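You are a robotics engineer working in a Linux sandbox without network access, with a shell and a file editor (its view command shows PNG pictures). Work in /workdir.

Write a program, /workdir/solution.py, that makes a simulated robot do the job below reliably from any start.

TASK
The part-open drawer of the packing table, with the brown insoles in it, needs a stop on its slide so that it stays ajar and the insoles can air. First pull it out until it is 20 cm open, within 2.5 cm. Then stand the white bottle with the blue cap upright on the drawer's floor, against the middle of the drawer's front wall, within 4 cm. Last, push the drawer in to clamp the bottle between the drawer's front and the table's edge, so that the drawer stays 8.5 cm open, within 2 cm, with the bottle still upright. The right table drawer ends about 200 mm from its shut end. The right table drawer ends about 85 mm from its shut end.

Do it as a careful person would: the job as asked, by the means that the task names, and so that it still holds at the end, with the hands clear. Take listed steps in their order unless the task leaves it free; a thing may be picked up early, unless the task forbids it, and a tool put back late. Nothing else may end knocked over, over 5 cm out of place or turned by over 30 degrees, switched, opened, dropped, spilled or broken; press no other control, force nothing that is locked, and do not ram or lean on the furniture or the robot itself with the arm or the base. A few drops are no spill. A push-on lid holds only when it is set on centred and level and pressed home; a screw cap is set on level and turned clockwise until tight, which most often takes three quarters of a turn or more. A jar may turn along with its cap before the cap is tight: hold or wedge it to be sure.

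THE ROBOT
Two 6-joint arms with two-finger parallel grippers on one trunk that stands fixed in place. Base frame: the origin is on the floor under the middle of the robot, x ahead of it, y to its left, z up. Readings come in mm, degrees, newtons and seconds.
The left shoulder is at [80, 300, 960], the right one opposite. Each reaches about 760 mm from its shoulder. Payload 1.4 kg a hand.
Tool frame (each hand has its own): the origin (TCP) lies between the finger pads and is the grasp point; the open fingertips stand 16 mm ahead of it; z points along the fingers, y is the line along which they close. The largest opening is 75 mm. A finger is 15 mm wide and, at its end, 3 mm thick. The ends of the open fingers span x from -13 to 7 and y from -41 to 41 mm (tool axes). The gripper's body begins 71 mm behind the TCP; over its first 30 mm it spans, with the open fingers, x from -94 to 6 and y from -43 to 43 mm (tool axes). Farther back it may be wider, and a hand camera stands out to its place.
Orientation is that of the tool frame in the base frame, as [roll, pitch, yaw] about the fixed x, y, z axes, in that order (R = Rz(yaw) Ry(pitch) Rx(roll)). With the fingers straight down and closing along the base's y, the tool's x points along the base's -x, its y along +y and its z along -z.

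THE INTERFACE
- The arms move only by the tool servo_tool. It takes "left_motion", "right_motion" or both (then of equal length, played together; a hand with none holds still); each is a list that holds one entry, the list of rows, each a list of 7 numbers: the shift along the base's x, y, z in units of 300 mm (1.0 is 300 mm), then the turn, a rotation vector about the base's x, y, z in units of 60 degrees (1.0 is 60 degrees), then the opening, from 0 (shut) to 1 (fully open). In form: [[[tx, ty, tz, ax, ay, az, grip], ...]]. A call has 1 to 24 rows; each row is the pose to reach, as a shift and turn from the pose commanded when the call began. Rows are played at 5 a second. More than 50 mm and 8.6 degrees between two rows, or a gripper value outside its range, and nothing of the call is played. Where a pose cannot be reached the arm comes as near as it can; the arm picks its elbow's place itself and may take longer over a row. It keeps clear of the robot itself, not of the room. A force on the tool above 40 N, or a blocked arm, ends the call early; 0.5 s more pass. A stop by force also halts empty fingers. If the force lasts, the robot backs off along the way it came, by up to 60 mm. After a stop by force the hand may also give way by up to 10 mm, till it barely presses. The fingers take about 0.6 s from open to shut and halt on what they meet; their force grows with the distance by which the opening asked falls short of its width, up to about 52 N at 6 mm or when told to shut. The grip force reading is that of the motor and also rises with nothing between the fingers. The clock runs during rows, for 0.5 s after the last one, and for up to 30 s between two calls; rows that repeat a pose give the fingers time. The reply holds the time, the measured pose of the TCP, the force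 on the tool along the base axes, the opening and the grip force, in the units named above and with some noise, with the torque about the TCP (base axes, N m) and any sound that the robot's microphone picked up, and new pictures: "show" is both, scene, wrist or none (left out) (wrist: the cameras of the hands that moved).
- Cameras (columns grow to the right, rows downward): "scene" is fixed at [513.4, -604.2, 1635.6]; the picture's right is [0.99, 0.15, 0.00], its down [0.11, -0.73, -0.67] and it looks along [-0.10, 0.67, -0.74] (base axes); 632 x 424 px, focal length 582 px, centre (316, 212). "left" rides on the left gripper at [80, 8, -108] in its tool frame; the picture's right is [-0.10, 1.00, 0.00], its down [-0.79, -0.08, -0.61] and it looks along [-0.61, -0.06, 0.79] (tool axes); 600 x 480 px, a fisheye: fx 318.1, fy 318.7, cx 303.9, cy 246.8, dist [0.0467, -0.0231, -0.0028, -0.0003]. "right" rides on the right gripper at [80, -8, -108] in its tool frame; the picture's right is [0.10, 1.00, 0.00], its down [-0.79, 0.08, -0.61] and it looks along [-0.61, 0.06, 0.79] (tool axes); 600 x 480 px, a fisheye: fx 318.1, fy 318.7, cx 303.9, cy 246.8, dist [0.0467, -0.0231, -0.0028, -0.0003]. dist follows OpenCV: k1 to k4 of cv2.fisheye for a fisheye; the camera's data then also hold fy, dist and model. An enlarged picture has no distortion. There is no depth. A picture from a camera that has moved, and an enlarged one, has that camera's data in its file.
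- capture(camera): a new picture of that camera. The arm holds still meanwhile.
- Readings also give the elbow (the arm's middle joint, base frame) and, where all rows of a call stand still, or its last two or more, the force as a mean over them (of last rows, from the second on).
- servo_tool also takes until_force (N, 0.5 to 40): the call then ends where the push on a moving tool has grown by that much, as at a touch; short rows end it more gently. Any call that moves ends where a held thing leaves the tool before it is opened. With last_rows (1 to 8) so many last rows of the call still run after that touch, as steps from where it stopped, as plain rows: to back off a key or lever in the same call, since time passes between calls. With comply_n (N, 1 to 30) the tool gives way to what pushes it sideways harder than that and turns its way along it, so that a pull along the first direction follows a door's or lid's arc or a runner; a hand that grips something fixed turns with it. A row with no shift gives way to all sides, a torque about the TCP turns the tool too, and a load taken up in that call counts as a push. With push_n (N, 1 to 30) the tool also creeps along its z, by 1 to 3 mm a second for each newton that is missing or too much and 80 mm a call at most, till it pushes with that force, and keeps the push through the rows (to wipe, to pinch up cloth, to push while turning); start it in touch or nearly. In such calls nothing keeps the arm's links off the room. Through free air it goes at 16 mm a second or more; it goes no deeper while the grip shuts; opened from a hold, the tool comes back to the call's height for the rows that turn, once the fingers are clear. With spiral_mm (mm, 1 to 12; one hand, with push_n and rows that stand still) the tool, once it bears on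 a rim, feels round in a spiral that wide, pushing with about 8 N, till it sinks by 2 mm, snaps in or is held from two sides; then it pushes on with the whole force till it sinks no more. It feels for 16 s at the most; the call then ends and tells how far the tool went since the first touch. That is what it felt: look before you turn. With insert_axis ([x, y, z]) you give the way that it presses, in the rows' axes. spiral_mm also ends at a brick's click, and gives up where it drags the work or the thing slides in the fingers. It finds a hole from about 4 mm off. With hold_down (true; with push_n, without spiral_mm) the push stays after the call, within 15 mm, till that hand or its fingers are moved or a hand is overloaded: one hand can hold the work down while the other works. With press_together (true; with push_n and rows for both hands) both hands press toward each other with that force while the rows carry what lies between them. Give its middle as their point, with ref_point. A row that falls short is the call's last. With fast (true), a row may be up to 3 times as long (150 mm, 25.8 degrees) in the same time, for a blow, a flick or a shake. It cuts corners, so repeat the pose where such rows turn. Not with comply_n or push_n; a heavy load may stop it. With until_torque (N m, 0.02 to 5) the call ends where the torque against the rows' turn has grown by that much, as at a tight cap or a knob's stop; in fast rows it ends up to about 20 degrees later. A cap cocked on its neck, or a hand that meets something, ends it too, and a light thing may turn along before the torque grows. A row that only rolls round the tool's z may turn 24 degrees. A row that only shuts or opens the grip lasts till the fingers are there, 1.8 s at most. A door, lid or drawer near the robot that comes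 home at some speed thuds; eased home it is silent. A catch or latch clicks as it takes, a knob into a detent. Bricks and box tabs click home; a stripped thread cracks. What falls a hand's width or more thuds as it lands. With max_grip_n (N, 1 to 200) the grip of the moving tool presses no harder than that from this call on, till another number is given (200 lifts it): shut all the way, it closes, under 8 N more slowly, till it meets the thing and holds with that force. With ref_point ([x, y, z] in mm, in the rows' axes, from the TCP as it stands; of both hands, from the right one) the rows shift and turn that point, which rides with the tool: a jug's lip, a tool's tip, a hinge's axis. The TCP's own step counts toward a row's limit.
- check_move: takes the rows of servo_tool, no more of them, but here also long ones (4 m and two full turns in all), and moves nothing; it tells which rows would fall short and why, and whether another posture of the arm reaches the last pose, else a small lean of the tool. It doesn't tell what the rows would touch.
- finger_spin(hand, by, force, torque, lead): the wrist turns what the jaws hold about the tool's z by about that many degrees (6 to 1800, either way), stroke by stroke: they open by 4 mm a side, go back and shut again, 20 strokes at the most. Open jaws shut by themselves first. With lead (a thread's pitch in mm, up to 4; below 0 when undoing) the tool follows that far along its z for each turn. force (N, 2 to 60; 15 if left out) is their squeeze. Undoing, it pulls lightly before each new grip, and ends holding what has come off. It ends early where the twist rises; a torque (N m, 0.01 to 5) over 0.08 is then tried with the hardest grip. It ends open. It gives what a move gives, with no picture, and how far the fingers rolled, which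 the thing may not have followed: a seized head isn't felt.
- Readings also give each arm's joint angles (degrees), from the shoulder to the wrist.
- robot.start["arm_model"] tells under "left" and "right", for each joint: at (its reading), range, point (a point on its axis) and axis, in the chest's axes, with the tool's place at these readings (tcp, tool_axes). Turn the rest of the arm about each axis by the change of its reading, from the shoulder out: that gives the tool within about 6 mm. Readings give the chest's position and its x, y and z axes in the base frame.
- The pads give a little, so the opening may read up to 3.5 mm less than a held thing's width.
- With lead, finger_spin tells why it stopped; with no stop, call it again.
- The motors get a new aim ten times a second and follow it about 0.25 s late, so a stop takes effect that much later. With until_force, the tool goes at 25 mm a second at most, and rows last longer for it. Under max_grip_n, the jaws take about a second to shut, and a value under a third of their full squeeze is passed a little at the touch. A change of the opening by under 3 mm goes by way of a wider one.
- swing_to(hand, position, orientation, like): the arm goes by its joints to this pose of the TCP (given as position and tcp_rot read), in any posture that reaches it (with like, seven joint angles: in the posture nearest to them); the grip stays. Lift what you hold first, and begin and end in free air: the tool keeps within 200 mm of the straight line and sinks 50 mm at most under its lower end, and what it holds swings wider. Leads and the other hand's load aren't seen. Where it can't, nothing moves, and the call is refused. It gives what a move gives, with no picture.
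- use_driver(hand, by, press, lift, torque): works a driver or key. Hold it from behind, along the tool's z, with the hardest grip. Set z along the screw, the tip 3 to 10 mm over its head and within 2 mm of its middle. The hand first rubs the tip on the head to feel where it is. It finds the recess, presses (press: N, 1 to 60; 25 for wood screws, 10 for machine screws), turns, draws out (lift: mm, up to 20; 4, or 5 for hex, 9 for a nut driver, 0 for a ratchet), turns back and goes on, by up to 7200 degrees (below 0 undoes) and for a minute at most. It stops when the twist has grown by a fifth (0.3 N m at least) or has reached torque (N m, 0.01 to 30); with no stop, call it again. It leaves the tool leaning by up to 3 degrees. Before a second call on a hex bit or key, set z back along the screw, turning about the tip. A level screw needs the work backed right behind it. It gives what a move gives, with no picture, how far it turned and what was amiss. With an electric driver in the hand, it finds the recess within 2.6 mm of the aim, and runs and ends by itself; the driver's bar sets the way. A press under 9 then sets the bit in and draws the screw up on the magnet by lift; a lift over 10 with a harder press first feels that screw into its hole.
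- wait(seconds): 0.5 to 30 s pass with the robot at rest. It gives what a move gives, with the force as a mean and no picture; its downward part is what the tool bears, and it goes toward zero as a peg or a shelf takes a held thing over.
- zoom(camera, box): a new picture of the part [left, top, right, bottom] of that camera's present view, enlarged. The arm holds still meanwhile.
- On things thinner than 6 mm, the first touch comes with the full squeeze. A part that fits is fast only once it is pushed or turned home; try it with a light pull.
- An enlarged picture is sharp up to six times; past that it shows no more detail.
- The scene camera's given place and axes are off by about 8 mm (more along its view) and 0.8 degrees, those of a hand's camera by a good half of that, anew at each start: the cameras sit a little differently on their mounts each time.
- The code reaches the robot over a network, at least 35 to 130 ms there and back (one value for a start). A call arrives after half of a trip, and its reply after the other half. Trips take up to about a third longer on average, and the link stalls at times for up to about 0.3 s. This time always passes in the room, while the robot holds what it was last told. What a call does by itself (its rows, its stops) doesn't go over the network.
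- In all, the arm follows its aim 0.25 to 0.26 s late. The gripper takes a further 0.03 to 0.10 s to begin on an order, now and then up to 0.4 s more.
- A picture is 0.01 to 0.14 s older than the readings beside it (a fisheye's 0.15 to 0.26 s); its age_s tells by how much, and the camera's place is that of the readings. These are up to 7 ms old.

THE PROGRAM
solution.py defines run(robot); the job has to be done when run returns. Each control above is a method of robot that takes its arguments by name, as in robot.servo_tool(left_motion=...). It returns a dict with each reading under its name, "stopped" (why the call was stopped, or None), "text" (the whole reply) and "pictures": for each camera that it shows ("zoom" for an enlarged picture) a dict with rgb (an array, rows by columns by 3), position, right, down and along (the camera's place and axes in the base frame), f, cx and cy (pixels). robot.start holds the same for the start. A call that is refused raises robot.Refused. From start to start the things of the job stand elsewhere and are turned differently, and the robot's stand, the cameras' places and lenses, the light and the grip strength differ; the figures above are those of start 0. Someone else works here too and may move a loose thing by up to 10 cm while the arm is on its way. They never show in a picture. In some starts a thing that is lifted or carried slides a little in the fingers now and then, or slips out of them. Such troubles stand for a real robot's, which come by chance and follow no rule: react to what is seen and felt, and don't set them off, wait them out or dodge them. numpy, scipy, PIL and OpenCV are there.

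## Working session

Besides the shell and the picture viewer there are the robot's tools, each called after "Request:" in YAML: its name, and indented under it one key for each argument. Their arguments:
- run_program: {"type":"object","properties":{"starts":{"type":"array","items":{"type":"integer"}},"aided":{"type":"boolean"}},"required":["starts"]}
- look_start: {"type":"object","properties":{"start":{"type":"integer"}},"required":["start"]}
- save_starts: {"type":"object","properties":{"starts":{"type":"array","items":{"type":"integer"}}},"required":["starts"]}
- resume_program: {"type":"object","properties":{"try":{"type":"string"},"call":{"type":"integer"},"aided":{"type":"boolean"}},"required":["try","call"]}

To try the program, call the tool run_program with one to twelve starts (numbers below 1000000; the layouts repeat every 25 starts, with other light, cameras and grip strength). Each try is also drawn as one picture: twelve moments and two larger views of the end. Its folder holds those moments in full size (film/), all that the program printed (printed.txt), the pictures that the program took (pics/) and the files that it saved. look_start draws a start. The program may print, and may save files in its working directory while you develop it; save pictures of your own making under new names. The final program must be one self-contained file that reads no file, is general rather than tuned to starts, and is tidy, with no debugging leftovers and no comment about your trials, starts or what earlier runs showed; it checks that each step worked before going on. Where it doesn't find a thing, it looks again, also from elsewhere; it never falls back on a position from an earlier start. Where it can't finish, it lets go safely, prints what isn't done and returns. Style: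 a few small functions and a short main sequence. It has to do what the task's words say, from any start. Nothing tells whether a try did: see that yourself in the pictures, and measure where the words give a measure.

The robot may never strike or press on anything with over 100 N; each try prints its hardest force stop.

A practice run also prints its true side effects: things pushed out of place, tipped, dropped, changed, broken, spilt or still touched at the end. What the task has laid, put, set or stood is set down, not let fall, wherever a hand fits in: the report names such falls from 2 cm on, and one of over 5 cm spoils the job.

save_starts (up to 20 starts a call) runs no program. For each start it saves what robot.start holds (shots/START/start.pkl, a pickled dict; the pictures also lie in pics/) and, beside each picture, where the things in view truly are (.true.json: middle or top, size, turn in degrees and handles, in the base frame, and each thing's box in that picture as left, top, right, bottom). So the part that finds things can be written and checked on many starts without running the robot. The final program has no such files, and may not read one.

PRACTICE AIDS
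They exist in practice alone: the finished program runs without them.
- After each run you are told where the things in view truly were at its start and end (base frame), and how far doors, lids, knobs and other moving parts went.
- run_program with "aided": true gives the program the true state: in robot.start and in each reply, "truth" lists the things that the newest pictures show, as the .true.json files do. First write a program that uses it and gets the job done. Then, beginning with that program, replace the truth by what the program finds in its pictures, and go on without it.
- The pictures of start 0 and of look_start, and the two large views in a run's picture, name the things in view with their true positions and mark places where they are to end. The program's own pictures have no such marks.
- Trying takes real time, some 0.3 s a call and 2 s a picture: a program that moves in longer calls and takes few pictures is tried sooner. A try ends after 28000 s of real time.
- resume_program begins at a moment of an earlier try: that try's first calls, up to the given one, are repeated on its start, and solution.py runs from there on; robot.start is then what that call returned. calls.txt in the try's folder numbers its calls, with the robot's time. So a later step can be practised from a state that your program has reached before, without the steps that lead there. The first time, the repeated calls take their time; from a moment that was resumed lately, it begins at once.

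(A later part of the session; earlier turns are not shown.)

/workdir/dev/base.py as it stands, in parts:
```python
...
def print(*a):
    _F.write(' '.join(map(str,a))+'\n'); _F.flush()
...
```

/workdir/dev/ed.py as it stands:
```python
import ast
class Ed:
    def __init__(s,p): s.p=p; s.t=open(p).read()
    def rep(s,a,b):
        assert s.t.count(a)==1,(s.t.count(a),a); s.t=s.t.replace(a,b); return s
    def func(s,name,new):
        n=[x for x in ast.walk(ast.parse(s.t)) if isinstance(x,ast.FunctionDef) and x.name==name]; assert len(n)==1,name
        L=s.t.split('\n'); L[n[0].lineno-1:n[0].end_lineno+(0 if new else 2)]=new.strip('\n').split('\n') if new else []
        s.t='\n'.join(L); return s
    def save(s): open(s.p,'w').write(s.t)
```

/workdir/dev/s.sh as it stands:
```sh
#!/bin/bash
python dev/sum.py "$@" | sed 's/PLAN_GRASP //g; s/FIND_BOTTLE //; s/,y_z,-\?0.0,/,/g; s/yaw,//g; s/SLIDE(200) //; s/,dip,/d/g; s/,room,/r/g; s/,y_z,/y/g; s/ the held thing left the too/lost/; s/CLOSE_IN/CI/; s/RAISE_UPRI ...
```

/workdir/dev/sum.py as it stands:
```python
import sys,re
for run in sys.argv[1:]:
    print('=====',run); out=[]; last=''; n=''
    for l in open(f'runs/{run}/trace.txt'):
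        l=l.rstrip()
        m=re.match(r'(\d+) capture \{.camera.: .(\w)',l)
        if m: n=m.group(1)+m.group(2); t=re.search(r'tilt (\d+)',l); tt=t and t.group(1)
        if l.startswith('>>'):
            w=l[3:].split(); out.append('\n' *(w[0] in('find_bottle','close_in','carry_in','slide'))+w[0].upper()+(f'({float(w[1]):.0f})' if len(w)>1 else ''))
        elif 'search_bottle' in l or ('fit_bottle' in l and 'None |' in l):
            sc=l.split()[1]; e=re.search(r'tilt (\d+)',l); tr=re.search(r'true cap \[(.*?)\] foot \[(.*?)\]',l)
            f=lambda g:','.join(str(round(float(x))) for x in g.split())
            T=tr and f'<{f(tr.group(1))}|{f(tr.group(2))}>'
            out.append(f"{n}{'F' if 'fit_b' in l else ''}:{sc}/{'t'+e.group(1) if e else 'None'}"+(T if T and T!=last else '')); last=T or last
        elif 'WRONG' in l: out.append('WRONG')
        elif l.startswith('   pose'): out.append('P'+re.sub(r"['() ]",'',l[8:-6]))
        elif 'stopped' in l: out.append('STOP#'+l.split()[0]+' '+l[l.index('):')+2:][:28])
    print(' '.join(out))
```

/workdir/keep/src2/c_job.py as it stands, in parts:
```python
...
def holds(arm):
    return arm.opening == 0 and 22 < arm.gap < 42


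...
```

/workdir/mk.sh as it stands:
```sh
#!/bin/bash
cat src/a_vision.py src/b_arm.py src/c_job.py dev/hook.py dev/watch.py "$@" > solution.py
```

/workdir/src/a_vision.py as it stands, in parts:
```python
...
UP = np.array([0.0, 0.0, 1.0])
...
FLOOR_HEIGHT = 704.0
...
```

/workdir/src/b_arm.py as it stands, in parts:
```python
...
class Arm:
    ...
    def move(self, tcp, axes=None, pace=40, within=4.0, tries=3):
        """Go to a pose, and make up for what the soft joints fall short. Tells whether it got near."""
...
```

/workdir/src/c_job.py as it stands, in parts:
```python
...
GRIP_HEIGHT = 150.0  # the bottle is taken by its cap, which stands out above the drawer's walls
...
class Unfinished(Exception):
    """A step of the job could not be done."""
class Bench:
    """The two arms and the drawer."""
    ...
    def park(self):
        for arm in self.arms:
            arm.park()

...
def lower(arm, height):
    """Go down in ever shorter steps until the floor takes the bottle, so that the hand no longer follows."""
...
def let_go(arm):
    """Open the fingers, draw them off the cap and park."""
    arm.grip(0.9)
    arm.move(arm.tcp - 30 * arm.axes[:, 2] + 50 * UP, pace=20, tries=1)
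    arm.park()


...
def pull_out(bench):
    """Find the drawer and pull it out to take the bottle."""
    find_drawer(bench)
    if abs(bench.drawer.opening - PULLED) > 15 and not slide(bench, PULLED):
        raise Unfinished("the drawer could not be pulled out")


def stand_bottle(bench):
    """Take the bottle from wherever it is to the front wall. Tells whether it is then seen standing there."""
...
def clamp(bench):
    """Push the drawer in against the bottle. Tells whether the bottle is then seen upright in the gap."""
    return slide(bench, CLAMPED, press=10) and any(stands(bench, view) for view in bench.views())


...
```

Request:
run_program:
  starts: [2,38,9,6,36,35,110,12,7,21,42,48]
  aided: true

```text
start 2: the program ran to its end; ended at 161 s after 101 calls; force stops 0; side effects: none; picture: runs/029_start2/film.png
truly, at the start (base frame, mm): right table drawer middle [609.0, 80.0, 732.0], slid to 140.0 (shut 0.0, open 340.0); sole wash bottle middle [661.0, 36.0, 919.0], turned 149.0 degrees; right insole middle [645.0, 199.0, 709.0], turned -92.0 degrees; right insole middle [651.0, 201.0, 706.0], turned -89.0 degrees; emergency stop button middle [679.0, -522.0, 929.0], slid to 0.0 (shut 0.0, open 8.0); lid middle [661.0, 36.0, 993.0], turned 149.0 degrees; red stop button middle [679.0, -588.0, 912.0], slid to -0.0 (shut 0.0, open 4.0); green start button middle [679.0, -636.0, 912.0], slid to -0.0 (shut 0.0, open 4.0)
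truly, at the end (base frame, mm): right table drawer middle [665.0, 80.0, 732.0], slid to 84.2 (shut 0.0, open 340.0); sole wash bottle middle [571.0, 76.0, 783.0], turned 143.0 degrees; lid middle [569.0, 77.0, 858.0], turned 143.0 degrees; emergency stop button middle [679.0, -522.0, 929.0], slid to 0.0 (shut 0.0, open 8.0); right insole middle [701.0, 199.0, 709.0], turned -92.0 degrees; right insole middle [707.0, 201.0, 706.0], turned -89.0 degrees; red stop button middle [679.0, -588.0, 912.0], slid to -0.0 (shut 0.0, open 4.0); green start button middle [679.0, -636.0, 912.0], slid to -0.0 (shut 0.0, open 4.0)
truly, parts that move: right table drawer slides from 0 (shut) to 340 (open) mm: 140 at the start, 84.2 to 198.7 on the way, 84.2 at the end; emergency stop button slides from 0 (shut) to 8 (open) mm: 0 at the start, 0 to 0 on the way, 0 at the end; red stop button slides from 0 (shut) to 4 (open) mm: -0 at the start, -0 to -0 on the way, -0 at the end; green start button slides from 0 (shut) to 4 (open) mm: -0 at the start, -0 to -0 on the way, -0 at the end; small right shoe strap turns from 0 (shut) to 47 (open) degrees: 22 at the start, 22 to 22 on the way, 22 at the end; small right shoe tongue turns from 0 (shut) to -55 (open) degrees: -50 at the start, -50 to -50 on the way, -50 at the end; small right shoe strap middle turns from 0 (shut) to 43 (open) degrees: 17.9 at the start, 17.9 to 17.9 on the way, 17.9 at the end; detector power button slides from 0 (shut) to 3 (open) mm: -0 at the start, -0 to -0 on the way, -0 at the end

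start 38: the program ran to its end; ended at 123 s after 78 calls; force stops 0; side effects: none; picture: runs/029_start38/film.png
truly, at the start (base frame, mm): right table drawer middle [659.0, 30.0, 732.0], slid to 140.0 (shut 0.0, open 340.0); sole wash bottle middle [708.0, -46.0, 919.0], turned 161.0 degrees; right insole middle [695.0, 149.0, 709.0], turned -92.0 degrees; right insole middle [701.0, 151.0, 706.0], turned -89.0 degrees; lid middle [708.0, -46.0, 993.0], turned 161.0 degrees; emergency stop button middle [729.0, -572.0, 929.0], slid to 0.0 (shut 0.0, open 8.0)
truly, at the end (base frame, mm): right table drawer middle [714.0, 30.0, 732.0], slid to 84.6 (shut 0.0, open 340.0); sole wash bottle middle [620.0, 34.0, 783.0], turned 151.0 degrees; inside of the right drawer top [788.0, 30.0, 704.0], turned -90.0 degrees; lid middle [619.0, 34.0, 858.0], turned 151.0 degrees; right insole middle [750.0, 149.0, 709.0], turned -92.0 degrees; emergency stop button middle [729.0, -572.0, 929.0], slid to 0.0 (shut 0.0, open 8.0); right insole middle [757.0, 151.0, 706.0], turned -89.0 degrees
truly, parts that move: right table drawer slides from 0 (shut) to 340 (open) mm: 140 at the start, 84.6 to 199.8 on the way, 84.6 at the end; emergency stop button slides from 0 (shut) to 8 (open) mm: 0 at the start, 0 to 0 on the way, 0 at the end; detector power button slides from 0 (shut) to 3 (open) mm: -0 at the start, -0 to -0 on the way, -0 at the end; small right shoe strap turns from 0 (shut) to 47 (open) degrees: 22 at the start, 22 to 22 on the way, 22 at the end; small right shoe strap middle turns from 0 (shut) to 43 (open) degrees: 17.9 at the start, 17.9 to 17.9 on the way, 17.9 at the end; small right shoe strap root turns from 0 (shut)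 to 33 (open) degrees: 8 at the start, 8 to 8 on the way, 8 at the end

start 9: the program ran to its end; ended at 121 s after 76 calls; force stops 0; side effects: none; picture: runs/029_start9/film.png
truly, at the start (base frame, mm): right table drawer middle [609.0, 30.0, 732.0], slid to 140.0 (shut 0.0, open 340.0); sole wash bottle middle [659.0, -21.0, 919.0], turned 68.0 degrees; inside of the right drawer top [683.0, 30.0, 704.0], turned -90.0 degrees; right insole middle [645.0, 149.0, 709.0], turned -92.0 degrees; right insole middle [651.0, 151.0, 706.0], turned -89.0 degrees; emergency stop button middle [679.0, -572.0, 929.0], slid to 0.0 (shut 0.0, open 8.0); lid middle [659.0, -21.0, 993.0], turned 68.0 degrees; red stop button middle [679.0, -638.0, 912.0], slid to -0.0 (shut 0.0, open 4.0)
truly, at the end (base frame, mm): right table drawer middle [664.0, 30.0, 732.0], slid to 84.6 (shut 0.0, open 340.0); sole wash bottle middle [570.0, 29.0, 783.0], turned 57.0 degrees; inside of the right drawer top [738.0, 30.0, 704.0], turned -90.0 degrees; lid middle [570.0, 29.0, 858.0], turned 57.0 degrees; right insole middle [700.0, 149.0, 709.0], turned -92.0 degrees; right insole middle [707.0, 151.0, 706.0], turned -89.0 degrees; emergency stop button middle [679.0, -572.0, 929.0], slid to 0.0 (shut 0.0, open 8.0); red stop button middle [679.0, -638.0, 912.0], slid to -0.0 (shut 0.0, open 4.0)
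truly, parts that move: right table drawer slides from 0 (shut) to 340 (open) mm: 140 at the start, 84.6 to 199.8 on the way, 84.6 at the end; emergency stop button slides from 0 (shut) to 8 (open) mm: 0 at the start, 0 to 0 on the way, 0 at the end; red stop button slides from 0 (shut) to 4 (open) mm: -0 at the start, -0 to -0 on the way, -0 at the end; detector power button slides from 0 (shut) to 3 (open) mm: -0 at the start, -0 to -0 on the way, -0 at the end; small right shoe strap turns from 0 (shut) to 47 (open) degrees: 22 at the start, 22 to 22 on the way, 22 at the end; small right shoe strap middle turns from 0 (shut) to 43 (open) degrees: 17.9 at the start, 17.9 to 17.9 on the way, 17.9 at the end; small right shoe strap root turns from 0 (shut) to 33 (open) degrees: 8 at the start, 8 to 8 on the way, 8 at the end

start 6: the program ran to its end; ended at 120 s after 74 calls; force stops 0; side effects: none; picture: runs/029_start6/film.png
truly, at the start (base frame, mm): right table drawer middle [609.0, 30.0, 732.0], slid to 140.0 (shut 0.0, open 340.0); sole wash bottle middle [666.0, -31.0, 919.0], turned 71.0 degrees; right insole middle [645.0, 149.0, 709.0], turned -92.0 degrees; right insole middle [651.0, 151.0, 706.0], turned -89.0 degrees; emergency stop button middle [679.0, -572.0, 929.0], slid to 0.0 (shut 0.0, open 8.0); lid middle [666.0, -31.0, 993.0], turned 71.0 degrees; red stop button middle [679.0, -638.0, 912.0], slid to -0.0 (shut 0.0, open 4.0)
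truly, at the end (base frame, mm): right table drawer middle [664.0, 30.0, 732.0], slid to 84.4 (shut 0.0, open 340.0); sole wash bottle middle [570.0, 37.0, 783.0], turned 83.0 degrees; inside of the right drawer top [739.0, 30.0, 704.0], turned -90.0 degrees; lid middle [570.0, 37.0, 858.0], turned 83.0 degrees; right insole middle [700.0, 149.0, 709.0], turned -92.0 degrees; right insole middle [707.0, 151.0, 706.0], turned -89.0 degrees; emergency stop button middle [679.0, -572.0, 929.0], slid to 0.0 (shut 0.0, open 8.0); red stop button middle [679.0, -638.0, 912.0], slid to -0.0 (shut 0.0, open 4.0)
truly, parts that move: right table drawer slides from 0 (shut) to 340 (open) mm: 140 at the start, 84.4 to 200.8 on the way, 84.4 at the end; emergency stop button slides from 0 (shut) to 8 (open) mm: 0 at the start, 0 to 0 on the way, 0 at the end; red stop button slides from 0 (shut) to 4 (open) mm: -0 at the start, -0 to -0 on the way, -0 at the end; detector power button slides from 0 (shut) to 3 (open) mm: -0 at the start, -0 to -0 on the way, -0 at the end; small right shoe strap turns from 0 (shut) to 47 (open) degrees: 22 at the start, 22 to 22 on the way, 22 at the end; small right shoe strap root turns from 0 (shut) to 33 (open) degrees: 8 at the start, 8 to 8 on the way, 8 at the end

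start 36: the program ran to its end; ended at 126 s after 79 calls; force stops 0; side effects: none; picture: runs/029_start36/film.png
truly, at the start (base frame, mm): right table drawer middle [609.0, 30.0, 732.0], slid to 140.0 (shut 0.0, open 340.0); sole wash bottle middle [645.0, -5.0, 919.0], turned -13.0 degrees; right insole middle [645.0, 149.0, 709.0], turned -92.0 degrees; right insole middle [651.0, 151.0, 706.0], turned -89.0 degrees; emergency stop button middle [679.0, -572.0, 929.0], slid to 0.0 (shut 0.0, open 8.0); lid middle [645.0, -5.0, 993.0], turned -14.0 degrees; red stop button middle [679.0, -638.0, 912.0], slid to -0.0 (shut 0.0, open 4.0)
truly, at the end (base frame, mm): right table drawer middle [665.0, 30.0, 732.0], slid to 84.1 (shut 0.0, open 340.0); sole wash bottle middle [570.0, 31.0, 783.0], turned -9.0 degrees; lid middle [570.0, 31.0, 858.0], turned -9.0 degrees; right insole middle [701.0, 149.0, 709.0], turned -92.0 degrees; right insole middle [707.0, 151.0, 706.0], turned -89.0 degrees; emergency stop button middle [679.0, -572.0, 929.0], slid to 0.0 (shut 0.0, open 8.0); red stop button middle [679.0, -638.0, 912.0], slid to -0.0 (shut 0.0, open 4.0)
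truly, parts that move: right table drawer slides from 0 (shut) to 340 (open) mm: 140 at the start, 84.1 to 195.1 on the way, 84.1 at the end; emergency stop button slides from 0 (shut) to 8 (open) mm: 0 at the start, 0 to 0 on the way, 0 at the end; red stop button slides from 0 (shut) to 4 (open) mm: -0 at the start, -0 to -0 on the way, -0 at the end; detector power button slides from 0 (shut) to 3 (open) mm: -0 at the start, -0 to -0 on the way, -0 at the end

start 35: the program ran to its end; ended at 120 s after 70 calls; force stops 0; side effects: none; picture: runs/029_start35/film.png
truly, at the start (base frame, mm): right table drawer middle [609.0, 80.0, 732.0], slid to 140.0 (shut 0.0, open 340.0); sole wash bottle middle [647.0, 13.0, 919.0], turned 84.0 degrees; inside of the right drawer top [683.0, 80.0, 704.0], turned -90.0 degrees; right insole middle [645.0, 199.0, 709.0], turned -92.0 degrees; right insole middle [651.0, 201.0, 706.0], turned -89.0 degrees; emergency stop button middle [679.0, -522.0, 929.0], slid to 0.0 (shut 0.0, open 8.0); lid middle [647.0, 13.0, 993.0], turned 83.0 degrees; red stop button middle [679.0, -588.0, 912.0], slid to -0.0 (shut 0.0, open 4.0); green start button middle [679.0, -636.0, 912.0], slid to -0.0 (shut 0.0, open 4.0)
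truly, at the end (base frame, mm): right table drawer middle [666.0, 80.0, 732.0], slid to 83.2 (shut 0.0, open 340.0); sole wash bottle middle [571.0, 76.0, 783.0], turned 77.0 degrees; lid middle [570.0, 76.0, 858.0], turned 77.0 degrees; emergency stop button middle [679.0, -522.0, 929.0], slid to 0.0 (shut 0.0, open 8.0); right insole middle [702.0, 199.0, 709.0], turned -92.0 degrees; right insole middle [708.0, 201.0, 706.0], turned -89.0 degrees; red stop button middle [679.0, -588.0, 912.0], slid to -0.0 (shut 0.0, open 4.0); green start button middle [679.0, -636.0, 912.0], slid to -0.0 (shut 0.0, open 4.0)
truly, parts that move: right table drawer slides from 0 (shut) to 340 (open) mm: 140 at the start, 83.2 to 201.1 on the way, 83.2 at the end; emergency stop button slides from 0 (shut) to 8 (open) mm: 0 at the start, 0 to 0 on the way, 0 at the end; red stop button slides from 0 (shut) to 4 (open) mm: -0 at the start, -0 to -0 on the way, -0 at the end; green start button slides from 0 (shut) to 4 (open) mm: -0 at the start, -0 to -0 on the way, -0 at the end; detector power button slides from 0 (shut) to 3 (open) mm: -0 at the start, -0 to -0 on the way, -0 at the end; small right shoe strap turns from 0 (shut) to 47 (open) degrees: 22 at the start, 22 to 22 on the way, 22 at the end; small right shoe strap middle turns from 0 (shut) to 43 (open) degrees: 17.9 at the start, 17.9 to 17.9 on the way, 17.9 at the end; small right shoe tongue turns from 0 (shut) to -55 (open) degrees: -50 at the start, -50 to -50 on the way, -50 at the end

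start 110: the program ran to its end; ended at 116 s after 74 calls; force stops 0; side effects: none; picture: runs/029_start110/film.png
truly, at the start (base frame, mm): right table drawer middle [609.0, 80.0, 732.0], slid to 140.0 (shut 0.0, open 340.0); sole wash bottle middle [647.0, 13.0, 919.0], turned 84.0 degrees; inside of the right drawer top [683.0, 80.0, 704.0], turned -90.0 degrees; right insole middle [645.0, 199.0, 709.0], turned -92.0 degrees; right insole middle [651.0, 201.0, 706.0], turned -89.0 degrees; emergency stop button middle [679.0, -522.0, 929.0], slid to 0.0 (shut 0.0, open 8.0); lid middle [647.0, 13.0, 993.0], turned 83.0 degrees; red stop button middle [679.0, -588.0, 912.0], slid to -0.0 (shut 0.0, open 4.0); green start button middle [679.0, -636.0, 912.0], slid to -0.0 (shut 0.0, open 4.0)
truly, at the end (base frame, mm): right table drawer middle [666.0, 80.0, 732.0], slid to 83.3 (shut 0.0, open 340.0); sole wash bottle middle [571.0, 77.0, 783.0], turned 77.0 degrees; lid middle [571.0, 77.0, 858.0], turned 77.0 degrees; emergency stop button middle [679.0, -522.0, 929.0], slid to 0.0 (shut 0.0, open 8.0); right insole middle [702.0, 199.0, 709.0], turned -92.0 degrees; right insole middle [708.0, 201.0, 706.0], turned -89.0 degrees; red stop button middle [679.0, -588.0, 912.0], slid to -0.0 (shut 0.0, open 4.0); green start button middle [679.0, -636.0, 912.0], slid to -0.0 (shut 0.0, open 4.0)
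truly, parts that move: right table drawer slides from 0 (shut) to 340 (open) mm: 140 at the start, 83.3 to 198.8 on the way, 83.3 at the end; emergency stop button slides from 0 (shut) to 8 (open) mm: 0 at the start, 0 to 0 on the way, 0 at the end; red stop button slides from 0 (shut) to 4 (open) mm: -0 at the start, -0 to -0 on the way, -0 at the end; green start button slides from 0 (shut) to 4 (open) mm: -0 at the start, -0 to -0 on the way, -0 at the end; detector power button slides from 0 (shut) to 3 (open) mm: -0 at the start, -0 to -0 on the way, -0 at the end; small right shoe strap turns from 0 (shut) to 47 (open) degrees: 22 at the start, 22 to 22 on the way, 22 at the end; small right shoe strap middle turns from 0 (shut) to 43 (open) degrees: 17.9 at the start, 17.9 to 17.9 on the way, 17.9 at the end; small right shoe tongue turns from 0 (shut) to -55 (open) degrees: -50 at the start, -50 to -50 on the way, -50 at the end

start 12: the program ran to its end; ended at 117 s after 72 calls; force stops 0; side effects: none; picture: runs/029_start12/film.png
truly, at the start (base frame, mm): right table drawer middle [609.0, 30.0, 732.0], slid to 140.0 (shut 0.0, open 340.0); sole wash bottle middle [666.0, -41.0, 919.0], turned 175.0 degrees; right insole middle [645.0, 149.0, 709.0], turned -92.0 degrees; right insole middle [651.0, 151.0, 706.0], turned -89.0 degrees; lid middle [666.0, -41.0, 993.0], turned 175.0 degrees; emergency stop button middle [679.0, -572.0, 929.0], slid to 0.0 (shut 0.0, open 8.0); red stop button middle [679.0, -638.0, 912.0], slid to -0.0 (shut 0.0, open 4.0)
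truly, at the end (base frame, mm): right table drawer middle [665.0, 30.0, 732.0], slid to 83.8 (shut 0.0, open 340.0); sole wash bottle middle [571.0, 35.0, 783.0], turned -169.0 degrees; lid middle [570.0, 35.0, 858.0], turned -169.0 degrees; right insole middle [701.0, 149.0, 709.0], turned -92.0 degrees; right insole middle [708.0, 151.0, 706.0], turned -89.0 degrees; emergency stop button middle [679.0, -572.0, 929.0], slid to 0.0 (shut 0.0, open 8.0); red stop button middle [679.0, -638.0, 912.0], slid to -0.0 (shut 0.0, open 4.0)
truly, parts that move: right table drawer slides from 0 (shut) to 340 (open) mm: 140 at the start, 83.8 to 201.6 on the way, 83.8 at the end; emergency stop button slides from 0 (shut) to 8 (open) mm: 0 at the start, 0 to 0 on the way, 0 at the end; red stop button slides from 0 (shut) to 4 (open) mm: -0 at the start, -0 to -0 on the way, -0 at the end; detector power button slides from 0 (shut) to 3 (open) mm: -0 at the start, -0 to -0 on the way, -0 at the end; small right shoe strap turns from 0 (shut) to 47 (open) degrees: 22 at the start, 22 to 22 on the way, 22 at the end; small right shoe strap middle turns from 0 (shut) to 43 (open) degrees: 17.9 at the start, 17.9 to 17.9 on the way, 17.9 at the end; small right shoe strap root turns from 0 (shut) to 33 (open) degrees: 8 at the start, 8 to 8 on the way, 8 at the end

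start 7: the program ran to its end; ended at 124 s after 75 calls; force stops 0; side effects: none; picture: runs/029_start7/film.png
truly, at the start (base frame, mm): right table drawer middle [659.0, 80.0, 732.0], slid to 140.0 (shut 0.0, open 340.0); sole wash bottle middle [692.0, 19.0, 919.0], turned 125.0 degrees; inside of the right drawer top [733.0, 80.0, 704.0], turned -90.0 degrees; right insole middle [695.0, 199.0, 709.0], turned -92.0 degrees; right insole middle [701.0, 201.0, 706.0], turned -89.0 degrees; emergency stop button middle [729.0, -522.0, 929.0], slid to 0.0 (shut 0.0, open 8.0); lid middle [692.0, 19.0, 993.0], turned 125.0 degrees; red stop button middle [729.0, -588.0, 912.0], slid to -0.0 (shut 0.0, open 4.0)
truly, at the end (base frame, mm): right table drawer middle [716.0, 80.0, 732.0], slid to 82.8 (shut 0.0, open 340.0); sole wash bottle middle [621.0, 80.0, 783.0], turned 135.0 degrees; lid middle [620.0, 80.0, 858.0], turned 135.0 degrees; emergency stop button middle [729.0, -522.0, 929.0], slid to 0.0 (shut 0.0, open 8.0); right insole middle [752.0, 199.0, 709.0], turned -92.0 degrees; right insole middle [759.0, 201.0, 706.0], turned -89.0 degrees; red stop button middle [729.0, -588.0, 912.0], slid to -0.0 (shut 0.0, open 4.0)
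truly, parts that move: right table drawer slides from 0 (shut) to 340 (open) mm: 140 at the start, 82.8 to 198.3 on the way, 82.8 at the end; emergency stop button slides from 0 (shut) to 8 (open) mm: 0 at the start, 0 to 0 on the way, 0 at the end; red stop button slides from 0 (shut) to 4 (open) mm: -0 at the start, -0 to -0 on the way, -0 at the end; detector power button slides from 0 (shut) to 3 (open) mm: -0 at the start, -0 to -0 on the way, -0 at the end; small right shoe strap turns from 0 (shut) to 47 (open) degrees: 22 at the start, 22 to 22 on the way, 22 at the end; small right shoe strap middle turns from 0 (shut) to 43 (open) degrees: 17.9 at the start, 17.9 to 17.9 on the way, 17.9 at the end; small right shoe tongue turns from 0 (shut) to -55 (open) degrees: -50 at the start, -50 to -50 on the way, -50 at the end; small right shoe strap root turns from 0 (shut) to 33 (open) degrees: 8 at the start, 8 to 8 on the way, 8 at the end

start 21: the program ran to its end; ended at 173 s after 113 calls; force stops 0; side effects: none; picture: runs/029_start21/film.png
truly, at the start (base frame, mm): right table drawer middle [609.0, -20.0, 732.0], slid to 140.0 (shut 0.0, open 340.0); sole wash bottle middle [656.0, -88.0, 919.0], turned 98.0 degrees; lid middle [656.0, -88.0, 993.0], turned 98.0 degrees; right insole middle [645.0, 99.0, 709.0], turned -92.0 degrees; right insole middle [651.0, 101.0, 706.0], turned -89.0 degrees; emergency stop button middle [679.0, -622.0, 929.0], slid to 0.0 (shut 0.0, open 8.0); left insole middle [752.0, -129.0, 706.0], turned -90.0 degrees
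truly, at the end (base frame, mm): right table drawer middle [666.0, -20.0, 732.0], slid to 82.8 (shut 0.0, open 340.0); sole wash bottle middle [571.0, -8.0, 783.0], turned 105.0 degrees; inside of the right drawer top [740.0, -20.0, 704.0], turned -90.0 degrees; lid middle [571.0, -7.0, 858.0], turned 105.0 degrees; right insole middle [702.0, 99.0, 709.0], turned -92.0 degrees; right insole middle [709.0, 101.0, 706.0], turned -89.0 degrees; emergency stop button middle [679.0, -622.0, 929.0], slid to 0.0 (shut 0.0, open 8.0)
truly, parts that move: right table drawer slides from 0 (shut) to 340 (open) mm: 140 at the start, 82.8 to 203.2 on the way, 82.8 at the end; emergency stop button slides from 0 (shut) to 8 (open) mm: 0 at the start, 0 to 0 on the way, 0 at the end; detector power button slides from 0 (shut) to 3 (open) mm: -0 at the start, -0 to -0 on the way, -0 at the end; small right shoe strap turns from 0 (shut) to 47 (open) degrees: 22 at the start, 22 to 22 on the way, 22 at the end; small right shoe strap middle turns from 0 (shut) to 43 (open) degrees: 17.9 at the start, 17.9 to 17.9 on the way, 17.9 at the end; small right shoe strap root turns from 0 (shut) to 33 (open) degrees: 8 at the start, 8 to 8 on the way, 8 at the end

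start 42: the program ran to its end; ended at 163 s after 103 calls; force stops 0; side effects: none; picture: runs/029_start42/film.png
truly, at the start (base frame, mm): right table drawer middle [609.0, -20.0, 732.0], slid to 140.0 (shut 0.0, open 340.0); sole wash bottle middle [660.0, -42.0, 919.0], turned 112.0 degrees; right insole middle [645.0, 99.0, 709.0], turned -92.0 degrees; right insole middle [651.0, 101.0, 706.0], turned -89.0 degrees; lid middle [660.0, -42.0, 993.0], turned 112.0 degrees; emergency stop button middle [679.0, -622.0, 929.0], slid to 0.0 (shut 0.0, open 8.0); left insole middle [752.0, -129.0, 706.0], turned -90.0 degrees
truly, at the end (base frame, mm): right table drawer middle [665.0, -20.0, 732.0], slid to 84.3 (shut 0.0, open 340.0); sole wash bottle middle [570.0, -18.0, 783.0], turned 127.0 degrees; inside of the right drawer top [739.0, -20.0, 704.0], turned -90.0 degrees; lid middle [570.0, -18.0, 858.0], turned 127.0 degrees; right insole middle [701.0, 99.0, 709.0], turned -92.0 degrees; right insole middle [707.0, 101.0, 706.0], turned -89.0 degrees; emergency stop button middle [679.0, -622.0, 929.0], slid to 0.0 (shut 0.0, open 8.0)
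truly, parts that move: right table drawer slides from 0 (shut) to 340 (open) mm: 140 at the start, 84.3 to 197.3 on the way, 84.3 at the end; emergency stop button slides from 0 (shut) to 8 (open) mm: 0 at the start, 0 to 0 on the way, 0 at the end; detector power button slides from 0 (shut) to 3 (open) mm: -0 at the start, -0 to -0 on the way, -0 at the end; small right shoe strap turns from 0 (shut) to 47 (open) degrees: 22 at the start, 22 to 22 on the way, 22 at the end; small right shoe tongue turns from 0 (shut) to -55 (open) degrees: -50 at the start, -50 to -50 on the way, -50 at the end; small right shoe strap middle turns from 0 (shut) to 43 (open) degrees: 17.9 at the start, 17.9 to 17.9 on the way, 17.9 at the end; small right shoe strap root turns from 0 (shut) to 33 (open) degrees: 8 at the start, 8 to 8 on the way, 8 at the end

start 48: the program ran to its end; ended at 122 s after 79 calls; force stops 0; side effects: none; picture: runs/029_start48/film.png
truly, at the start (base frame, mm): right table drawer middle [659.0, 80.0, 732.0], slid to 140.0 (shut 0.0, open 340.0); sole wash bottle middle [699.0, 29.0, 919.0], turned 78.0 degrees; inside of the right drawer top [733.0, 80.0, 704.0], turned -90.0 degrees; right insole middle [695.0, 199.0, 709.0], turned -92.0 degrees; right insole middle [701.0, 201.0, 706.0], turned -89.0 degrees; emergency stop button middle [729.0, -522.0, 929.0], slid to 0.0 (shut 0.0, open 8.0); lid middle [699.0, 29.0, 993.0], turned 78.0 degrees; red stop button middle [729.0, -588.0, 912.0], slid to -0.0 (shut 0.0, open 4.0)
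truly, at the end (base frame, mm): right table drawer middle [714.0, 80.0, 732.0], slid to 84.5 (shut 0.0, open 340.0); sole wash bottle middle [621.0, 81.0, 784.0], turned 88.0 degrees; lid middle [619.0, 81.0, 858.0], turned 88.0 degrees; emergency stop button middle [729.0, -522.0, 929.0], slid to 0.0 (shut 0.0, open 8.0); right insole middle [750.0, 199.0, 709.0], turned -92.0 degrees; right insole middle [757.0, 201.0, 706.0], turned -89.0 degrees; red stop button middle [729.0, -588.0, 912.0], slid to -0.0 (shut 0.0, open 4.0)
truly, parts that move: right table drawer slides from 0 (shut) to 340 (open) mm: 140 at the start, 84.5 to 198.3 on the way, 84.5 at the end; emergency stop button slides from 0 (shut) to 8 (open) mm: 0 at the start, 0 to 0 on the way, 0 at the end; red stop button slides from 0 (shut) to 4 (open) mm: -0 at the start, -0 to -0 on the way, -0 at the end; detector power button slides from 0 (shut) to 3 (open) mm: -0 at the start, -0 to -0 on the way, -0 at the end; small right shoe strap turns from 0 (shut) to 47 (open) degrees: 22 at the start, 22 to 22 on the way, 22 at the end; small right shoe tongue turns from 0 (shut) to -55 (open) degrees: -50 at the start, -50 to -50 on the way, -50 at the end; small right shoe strap middle turns from 0 (shut) to 43 (open) degrees: 17.9 at the start, 17.9 to 17.9 on the way, 17.9 at the end; small right shoe strap root turns from 0 (shut) to 33 (open) degrees: 8 at the start, 8 to 8 on the way, 8 at the end
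```

```bash
cd /workdir && cp keep/clean2.py solution.py; python dev/lu.py 029; for r in 2 21 42; do dev/s.sh 029_start$r; done; grep -c WRONG runs/029*/trace.txt | grep -v ':0'
```

```text
0 12 mean [ 0.1  0.7  1.8 -0.4  0.5  2. ] sd [2.6 5.  1.7 1.6 4.  1.8] max [ 7.   9.6  6.9  3.3 11.9  7.5]
1 12 mean [ 0.1  1.3  2.1 -0.1  0.3  2. ] sd [2.5 5.4 1.8 1.8 4.3 1.6] max [ 7.1 10.7  7.6  3.8 12.8  6.9]
2 12 mean [ 0.2  1.4  2.1 -0.3  0.9  1.9] sd [2.4 5.3 2.  1.7 4.8 1.8] max [ 7.2 10.6  8.2  4.1 15.2  7.5]
029_start110 h 17 true [49.  -1.1 26.1] cap 49.0 steps 4:4.1 2:1.8 2:0.2 end [34. -3.]
029_start12 h 16 true [45.   2.1 24.1] cap 45.0 steps 5:3.7 3:2.7 2:1.7 2:0.2 end [35.  5.]
029_start2 h 15 true [44. -3. 22.] cap 44.0 steps 9:10.5 3:4.6 2:0.5 end [35. -4.]
029_start21 h 19 true [43.  -1.4 14.7] cap 43.0 steps 8:2.2 7:4.9 4:0.4 4:0.3 end [40. 12.]
029_start35 h 18 true [47.  -3.1 26.1] cap 47.0 steps 5:5.3 2:2.0 2:0.4 end [34. -5.]
029_start36 h 17 true [47.   0.2 23.3] cap 47.0 steps 10:9.3 6:7.0 2:0.2 end [35.  1.]
029_start38 h 19 true [46.   0.1 24.1] cap 46.0 steps 7:5.5 4:4.0 2:2.2 2:0.1 end [35.  4.]
029_start42 h 17 true [46.   0.2 24.1] cap 46.0 steps 5:5.7 2:1.7 2:1.3 2:0.1 end [35.  3.]
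029_start48 h 20 true [42.9  3.9 22.1] cap 47.0 steps 6:4.5 3:3.0 2:1.1 2:0.0 end [34.  0.]
029_start6 h 17 true [50.4  0.1 27.5] cap 38.0 steps 5:3.6 3:2.2 2:1.6 2:0.1 end [45.  7.]
029_start7 h 19 true [44.9  2.  25.1] cap 49.0 steps 5:4.4 3:2.3 2:1.4 2:-0.1 end [33. -1.]
029_start9 h 17 true [47.1 -3.9 25. ] cap 45.0 steps 9:10.6 4:3.5 2:2.5 2:0.0 end [36. -1.]
===== 029_start2
CARRY_IN STOP#36 lost 
44s:0.43/t0<201,-20,289|201,-20,136> Pleft,-20d30r136 
CI 47l:0.41/t2 Pleft,-20d30r135 
CARRY LOWER(15) YES 
SLIDE(85) YES
===== 029_start21
CARRY_IN STOP#41 lost 
49s:0.43/t56<11,-46,109|136,-40,21> Pright,8d64y0.05r4 
CI 52r:0.23/None Pright,7d64y0.05r6 RAISE 
CARRY LOWER(19) YES 
SLIDE(85) YES
===== 029_start42
CARRY_IN 
46s:0.33/t1<226,-21,289|226,-21,136> Pright,20d20r110 
CI 49r:0.35/t2 Pright,20d20r110 
CARRY LOWER(17) YES 
SLIDE(85) YES
```

```bash
cd /workdir && cat > /tmp/e.py <<'E'
import sys; sys.path.insert(0,'dev')
from ed import Ed
e=Ed('src/c_job.py')
e.func('run','''def give_up(bench, reason):
    """Set down and let go of whatever is held, and tell what is not done."""
    print("Not done: the drawer is not clamped on the upright bottle, as", reason)
    for arm in bench.arms:
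        if arm.holds():
            lower(arm, arm.tcp[2] - GRIP_HEIGHT - FLOOR_HEIGHT)
        if arm.opening == 0:
            let_go(arm)


def run(robot):
    bench = Bench(robot)
    try:
        for attempt in range(10):
            pull_out(bench)
            if stand_bottle(bench) and clamp(bench):
                break
        else:
            raise Unfinished("the bottle did not stay at the front wall")
    except (Unfinished, robot.Refused) as reason:
        give_up(bench, reason)
    bench.park()
''')
e.save()
E
python /tmp/e.py && cat > dev/refuse.py <<'E'
_carry=carry_in
def carry_in(arm,drawer,on_table):
    if arm.hand=='left': _carry(arm,drawer,on_table)
    else: arm.move(arm.tcp+35*UP,pace=20)
    arm.robot.servo_tool(**{arm.hand+'_motion':[[[0,0,0,0,0,0,3.0]]]})
E
./mk.sh dev/refuse.py && tail -32 src/c_job.py
```

```text
    if bench.drawer.opening < WIDE_OPEN - 30 and slide(bench, WIDE_OPEN):  # the table top may cover it
        return stand_bottle(bench)
    raise Unfinished("the bottle is out of sight or out of reach")


def clamp(bench):
    """Push the drawer in against the bottle. Tells whether the bottle is then seen upright in the gap."""
    return slide(bench, CLAMPED, press=10) and any(stands(bench, view) for view in bench.views())


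def give_up(bench, reason):
    """Set down and let go of whatever is held, and tell what is not done."""
    print("Not done: the drawer is not clamped on the upright bottle, as", reason)
    for arm in bench.arms:
        if arm.holds():
            lower(arm, arm.tcp[2] - GRIP_HEIGHT - FLOOR_HEIGHT)
        if arm.opening == 0:
            let_go(arm)


def run(robot):
    bench = Bench(robot)
    try:
        for attempt in range(10):
            pull_out(bench)
            if stand_bottle(bench) and clamp(bench):
                break
        else:
            raise Unfinished("the bottle did not stay at the front wall")
    except (Unfinished, robot.Refused) as reason:
        give_up(bench, reason)
    bench.park()
```

Request:
run_program:
  starts: [9,3]
  aided: true

```text
start 9: the program ran to its end; ended at 76 s after 51 calls; force stops 0; side effects: none; picture: runs/030_start9/film.png
truly, at the start (base frame, mm): right table drawer middle [609.0, 30.0, 732.0], slid to 140.0 (shut 0.0, open 340.0); sole wash bottle middle [659.0, -21.0, 919.0], turned 68.0 degrees; inside of the right drawer top [683.0, 30.0, 704.0], turned -90.0 degrees; right insole middle [645.0, 149.0, 709.0], turned -92.0 degrees; right insole middle [651.0, 151.0, 706.0], turned -89.0 degrees; emergency stop button middle [679.0, -572.0, 929.0], slid to 0.0 (shut 0.0, open 8.0); lid middle [659.0, -21.0, 993.0], turned 68.0 degrees; red stop button middle [679.0, -638.0, 912.0], slid to -0.0 (shut 0.0, open 4.0)
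truly, at the end (base frame, mm): right table drawer middle [551.0, 30.0, 732.0], slid to 198.2 (shut 0.0, open 340.0); sole wash bottle middle [657.0, -18.0, 919.0], turned 68.0 degrees; inside of the right drawer top [625.0, 30.0, 704.0], turned -90.0 degrees; right insole middle [587.0, 149.0, 709.0], turned -92.0 degrees; right insole middle [593.0, 151.0, 706.0], turned -89.0 degrees; lid middle [657.0, -18.0, 993.0], turned 68.0 degrees; emergency stop button middle [679.0, -572.0, 929.0], slid to 0.0 (shut 0.0, open 8.0); left insole middle [694.0, -79.0, 706.0], turned -90.0 degrees; left insole middle [700.0, 39.0, 706.0], turned -90.0 degrees; red stop button middle [679.0, -638.0, 912.0], slid to -0.0 (shut 0.0, open 4.0)
truly, parts that move: right table drawer slides from 0 (shut) to 340 (open) mm: 140 at the start, 139.9 to 198.2 on the way, 198.2 at the end; emergency stop button slides from 0 (shut) to 8 (open) mm: 0 at the start, 0 to 0 on the way, 0 at the end; red stop button slides from 0 (shut) to 4 (open) mm: -0 at the start, -0 to -0 on the way, -0 at the end; detector power button slides from 0 (shut) to 3 (open) mm: -0 at the start, -0 to -0 on the way, -0 at the end; small right shoe strap turns from 0 (shut) to 47 (open) degrees: 22 at the start, 22 to 22 on the way, 22 at the end; small right shoe strap middle turns from 0 (shut) to 43 (open) degrees: 17.9 at the start, 17.9 to 17.9 on the way, 17.9 at the end; small right shoe strap root turns from 0 (shut) to 33 (open) degrees: 8 at the start, 8 to 8 on the way, 8 at the end
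Not done: the drawer is not clamped on the upright bottle, as 3.0 is not a number from 0 to 1

start 3: the program ran to its end; ended at 81 s after 50 calls; force stops 0; side effects: none; picture: runs/030_start3/film.png
truly, at the start (base frame, mm): right table drawer middle [659.0, 80.0, 732.0], slid to 140.0 (shut 0.0, open 340.0); sole wash bottle middle [701.0, 23.0, 919.0], turned -157.0 degrees; inside of the right drawer top [733.0, 80.0, 704.0], turned -90.0 degrees; right insole middle [695.0, 199.0, 709.0], turned -92.0 degrees; right insole middle [701.0, 201.0, 706.0], turned -89.0 degrees; emergency stop button middle [729.0, -522.0, 929.0], slid to 0.0 (shut 0.0, open 8.0); lid middle [701.0, 23.0, 993.0], turned -157.0 degrees; red stop button middle [729.0, -588.0, 912.0], slid to -0.0 (shut 0.0, open 4.0)
truly, at the end (base frame, mm): right table drawer middle [603.0, 80.0, 732.0], slid to 195.5 (shut 0.0, open 340.0); sole wash bottle middle [566.0, 81.0, 783.0], turned -147.0 degrees; inside of the right drawer top [678.0, 80.0, 704.0], turned -90.0 degrees; lid middle [566.0, 81.0, 857.0], turned -147.0 degrees; right insole middle [639.0, 199.0, 709.0], turned -92.0 degrees; right insole middle [646.0, 201.0, 706.0], turned -89.0 degrees; emergency stop button middle [729.0, -522.0, 929.0], slid to 0.0 (shut 0.0, open 8.0); red stop button middle [729.0, -588.0, 912.0], slid to -0.0 (shut 0.0, open 4.0)
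truly, parts that move: right table drawer slides from 0 (shut) to 340 (open) mm: 140 at the start, 140 to 195.5 on the way, 195.5 at the end; emergency stop button slides from 0 (shut) to 8 (open) mm: 0 at the start, 0 to 0 on the way, 0 at the end; red stop button slides from 0 (shut) to 4 (open) mm: -0 at the start, -0 to -0 on the way, -0 at the end; detector power button slides from 0 (shut) to 3 (open) mm: -0 at the start, -0 to -0 on the way, -0 at the end; small right shoe strap turns from 0 (shut) to 47 (open) degrees: 22 at the start, 22 to 22 on the way, 22 at the end; small right shoe strap middle turns from 0 (shut) to 43 (open) degrees: 17.9 at the start, 17.9 to 17.9 on the way, 17.9 at the end; small right shoe tongue turns from 0 (shut) to -55 (open) degrees: -50 at the start, -50 to -50 on the way, -50 at the end; small right shoe strap root turns from 0 (shut) to 33 (open) degrees: 8 at the start, 8 to 8 on the way, 8 at the end
Not done: the drawer is not clamped on the upright bottle, as 3.0 is not a number from 0 to 1
```

```bash
cd /workdir && cat src/a_vision.py src/b_arm.py src/c_job.py > solution.py && cp solution.py keep/clean3.py && python -m pyflakes solution.py 2>&1 | head; awk 'length>120' solution.py | wc -l; grep -n -i "truth\|open(\|pickle\|debug" solution.py; wc -l solution.py
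```

```text
python3.13: No module named pyflakes
0
884 solution.py
```

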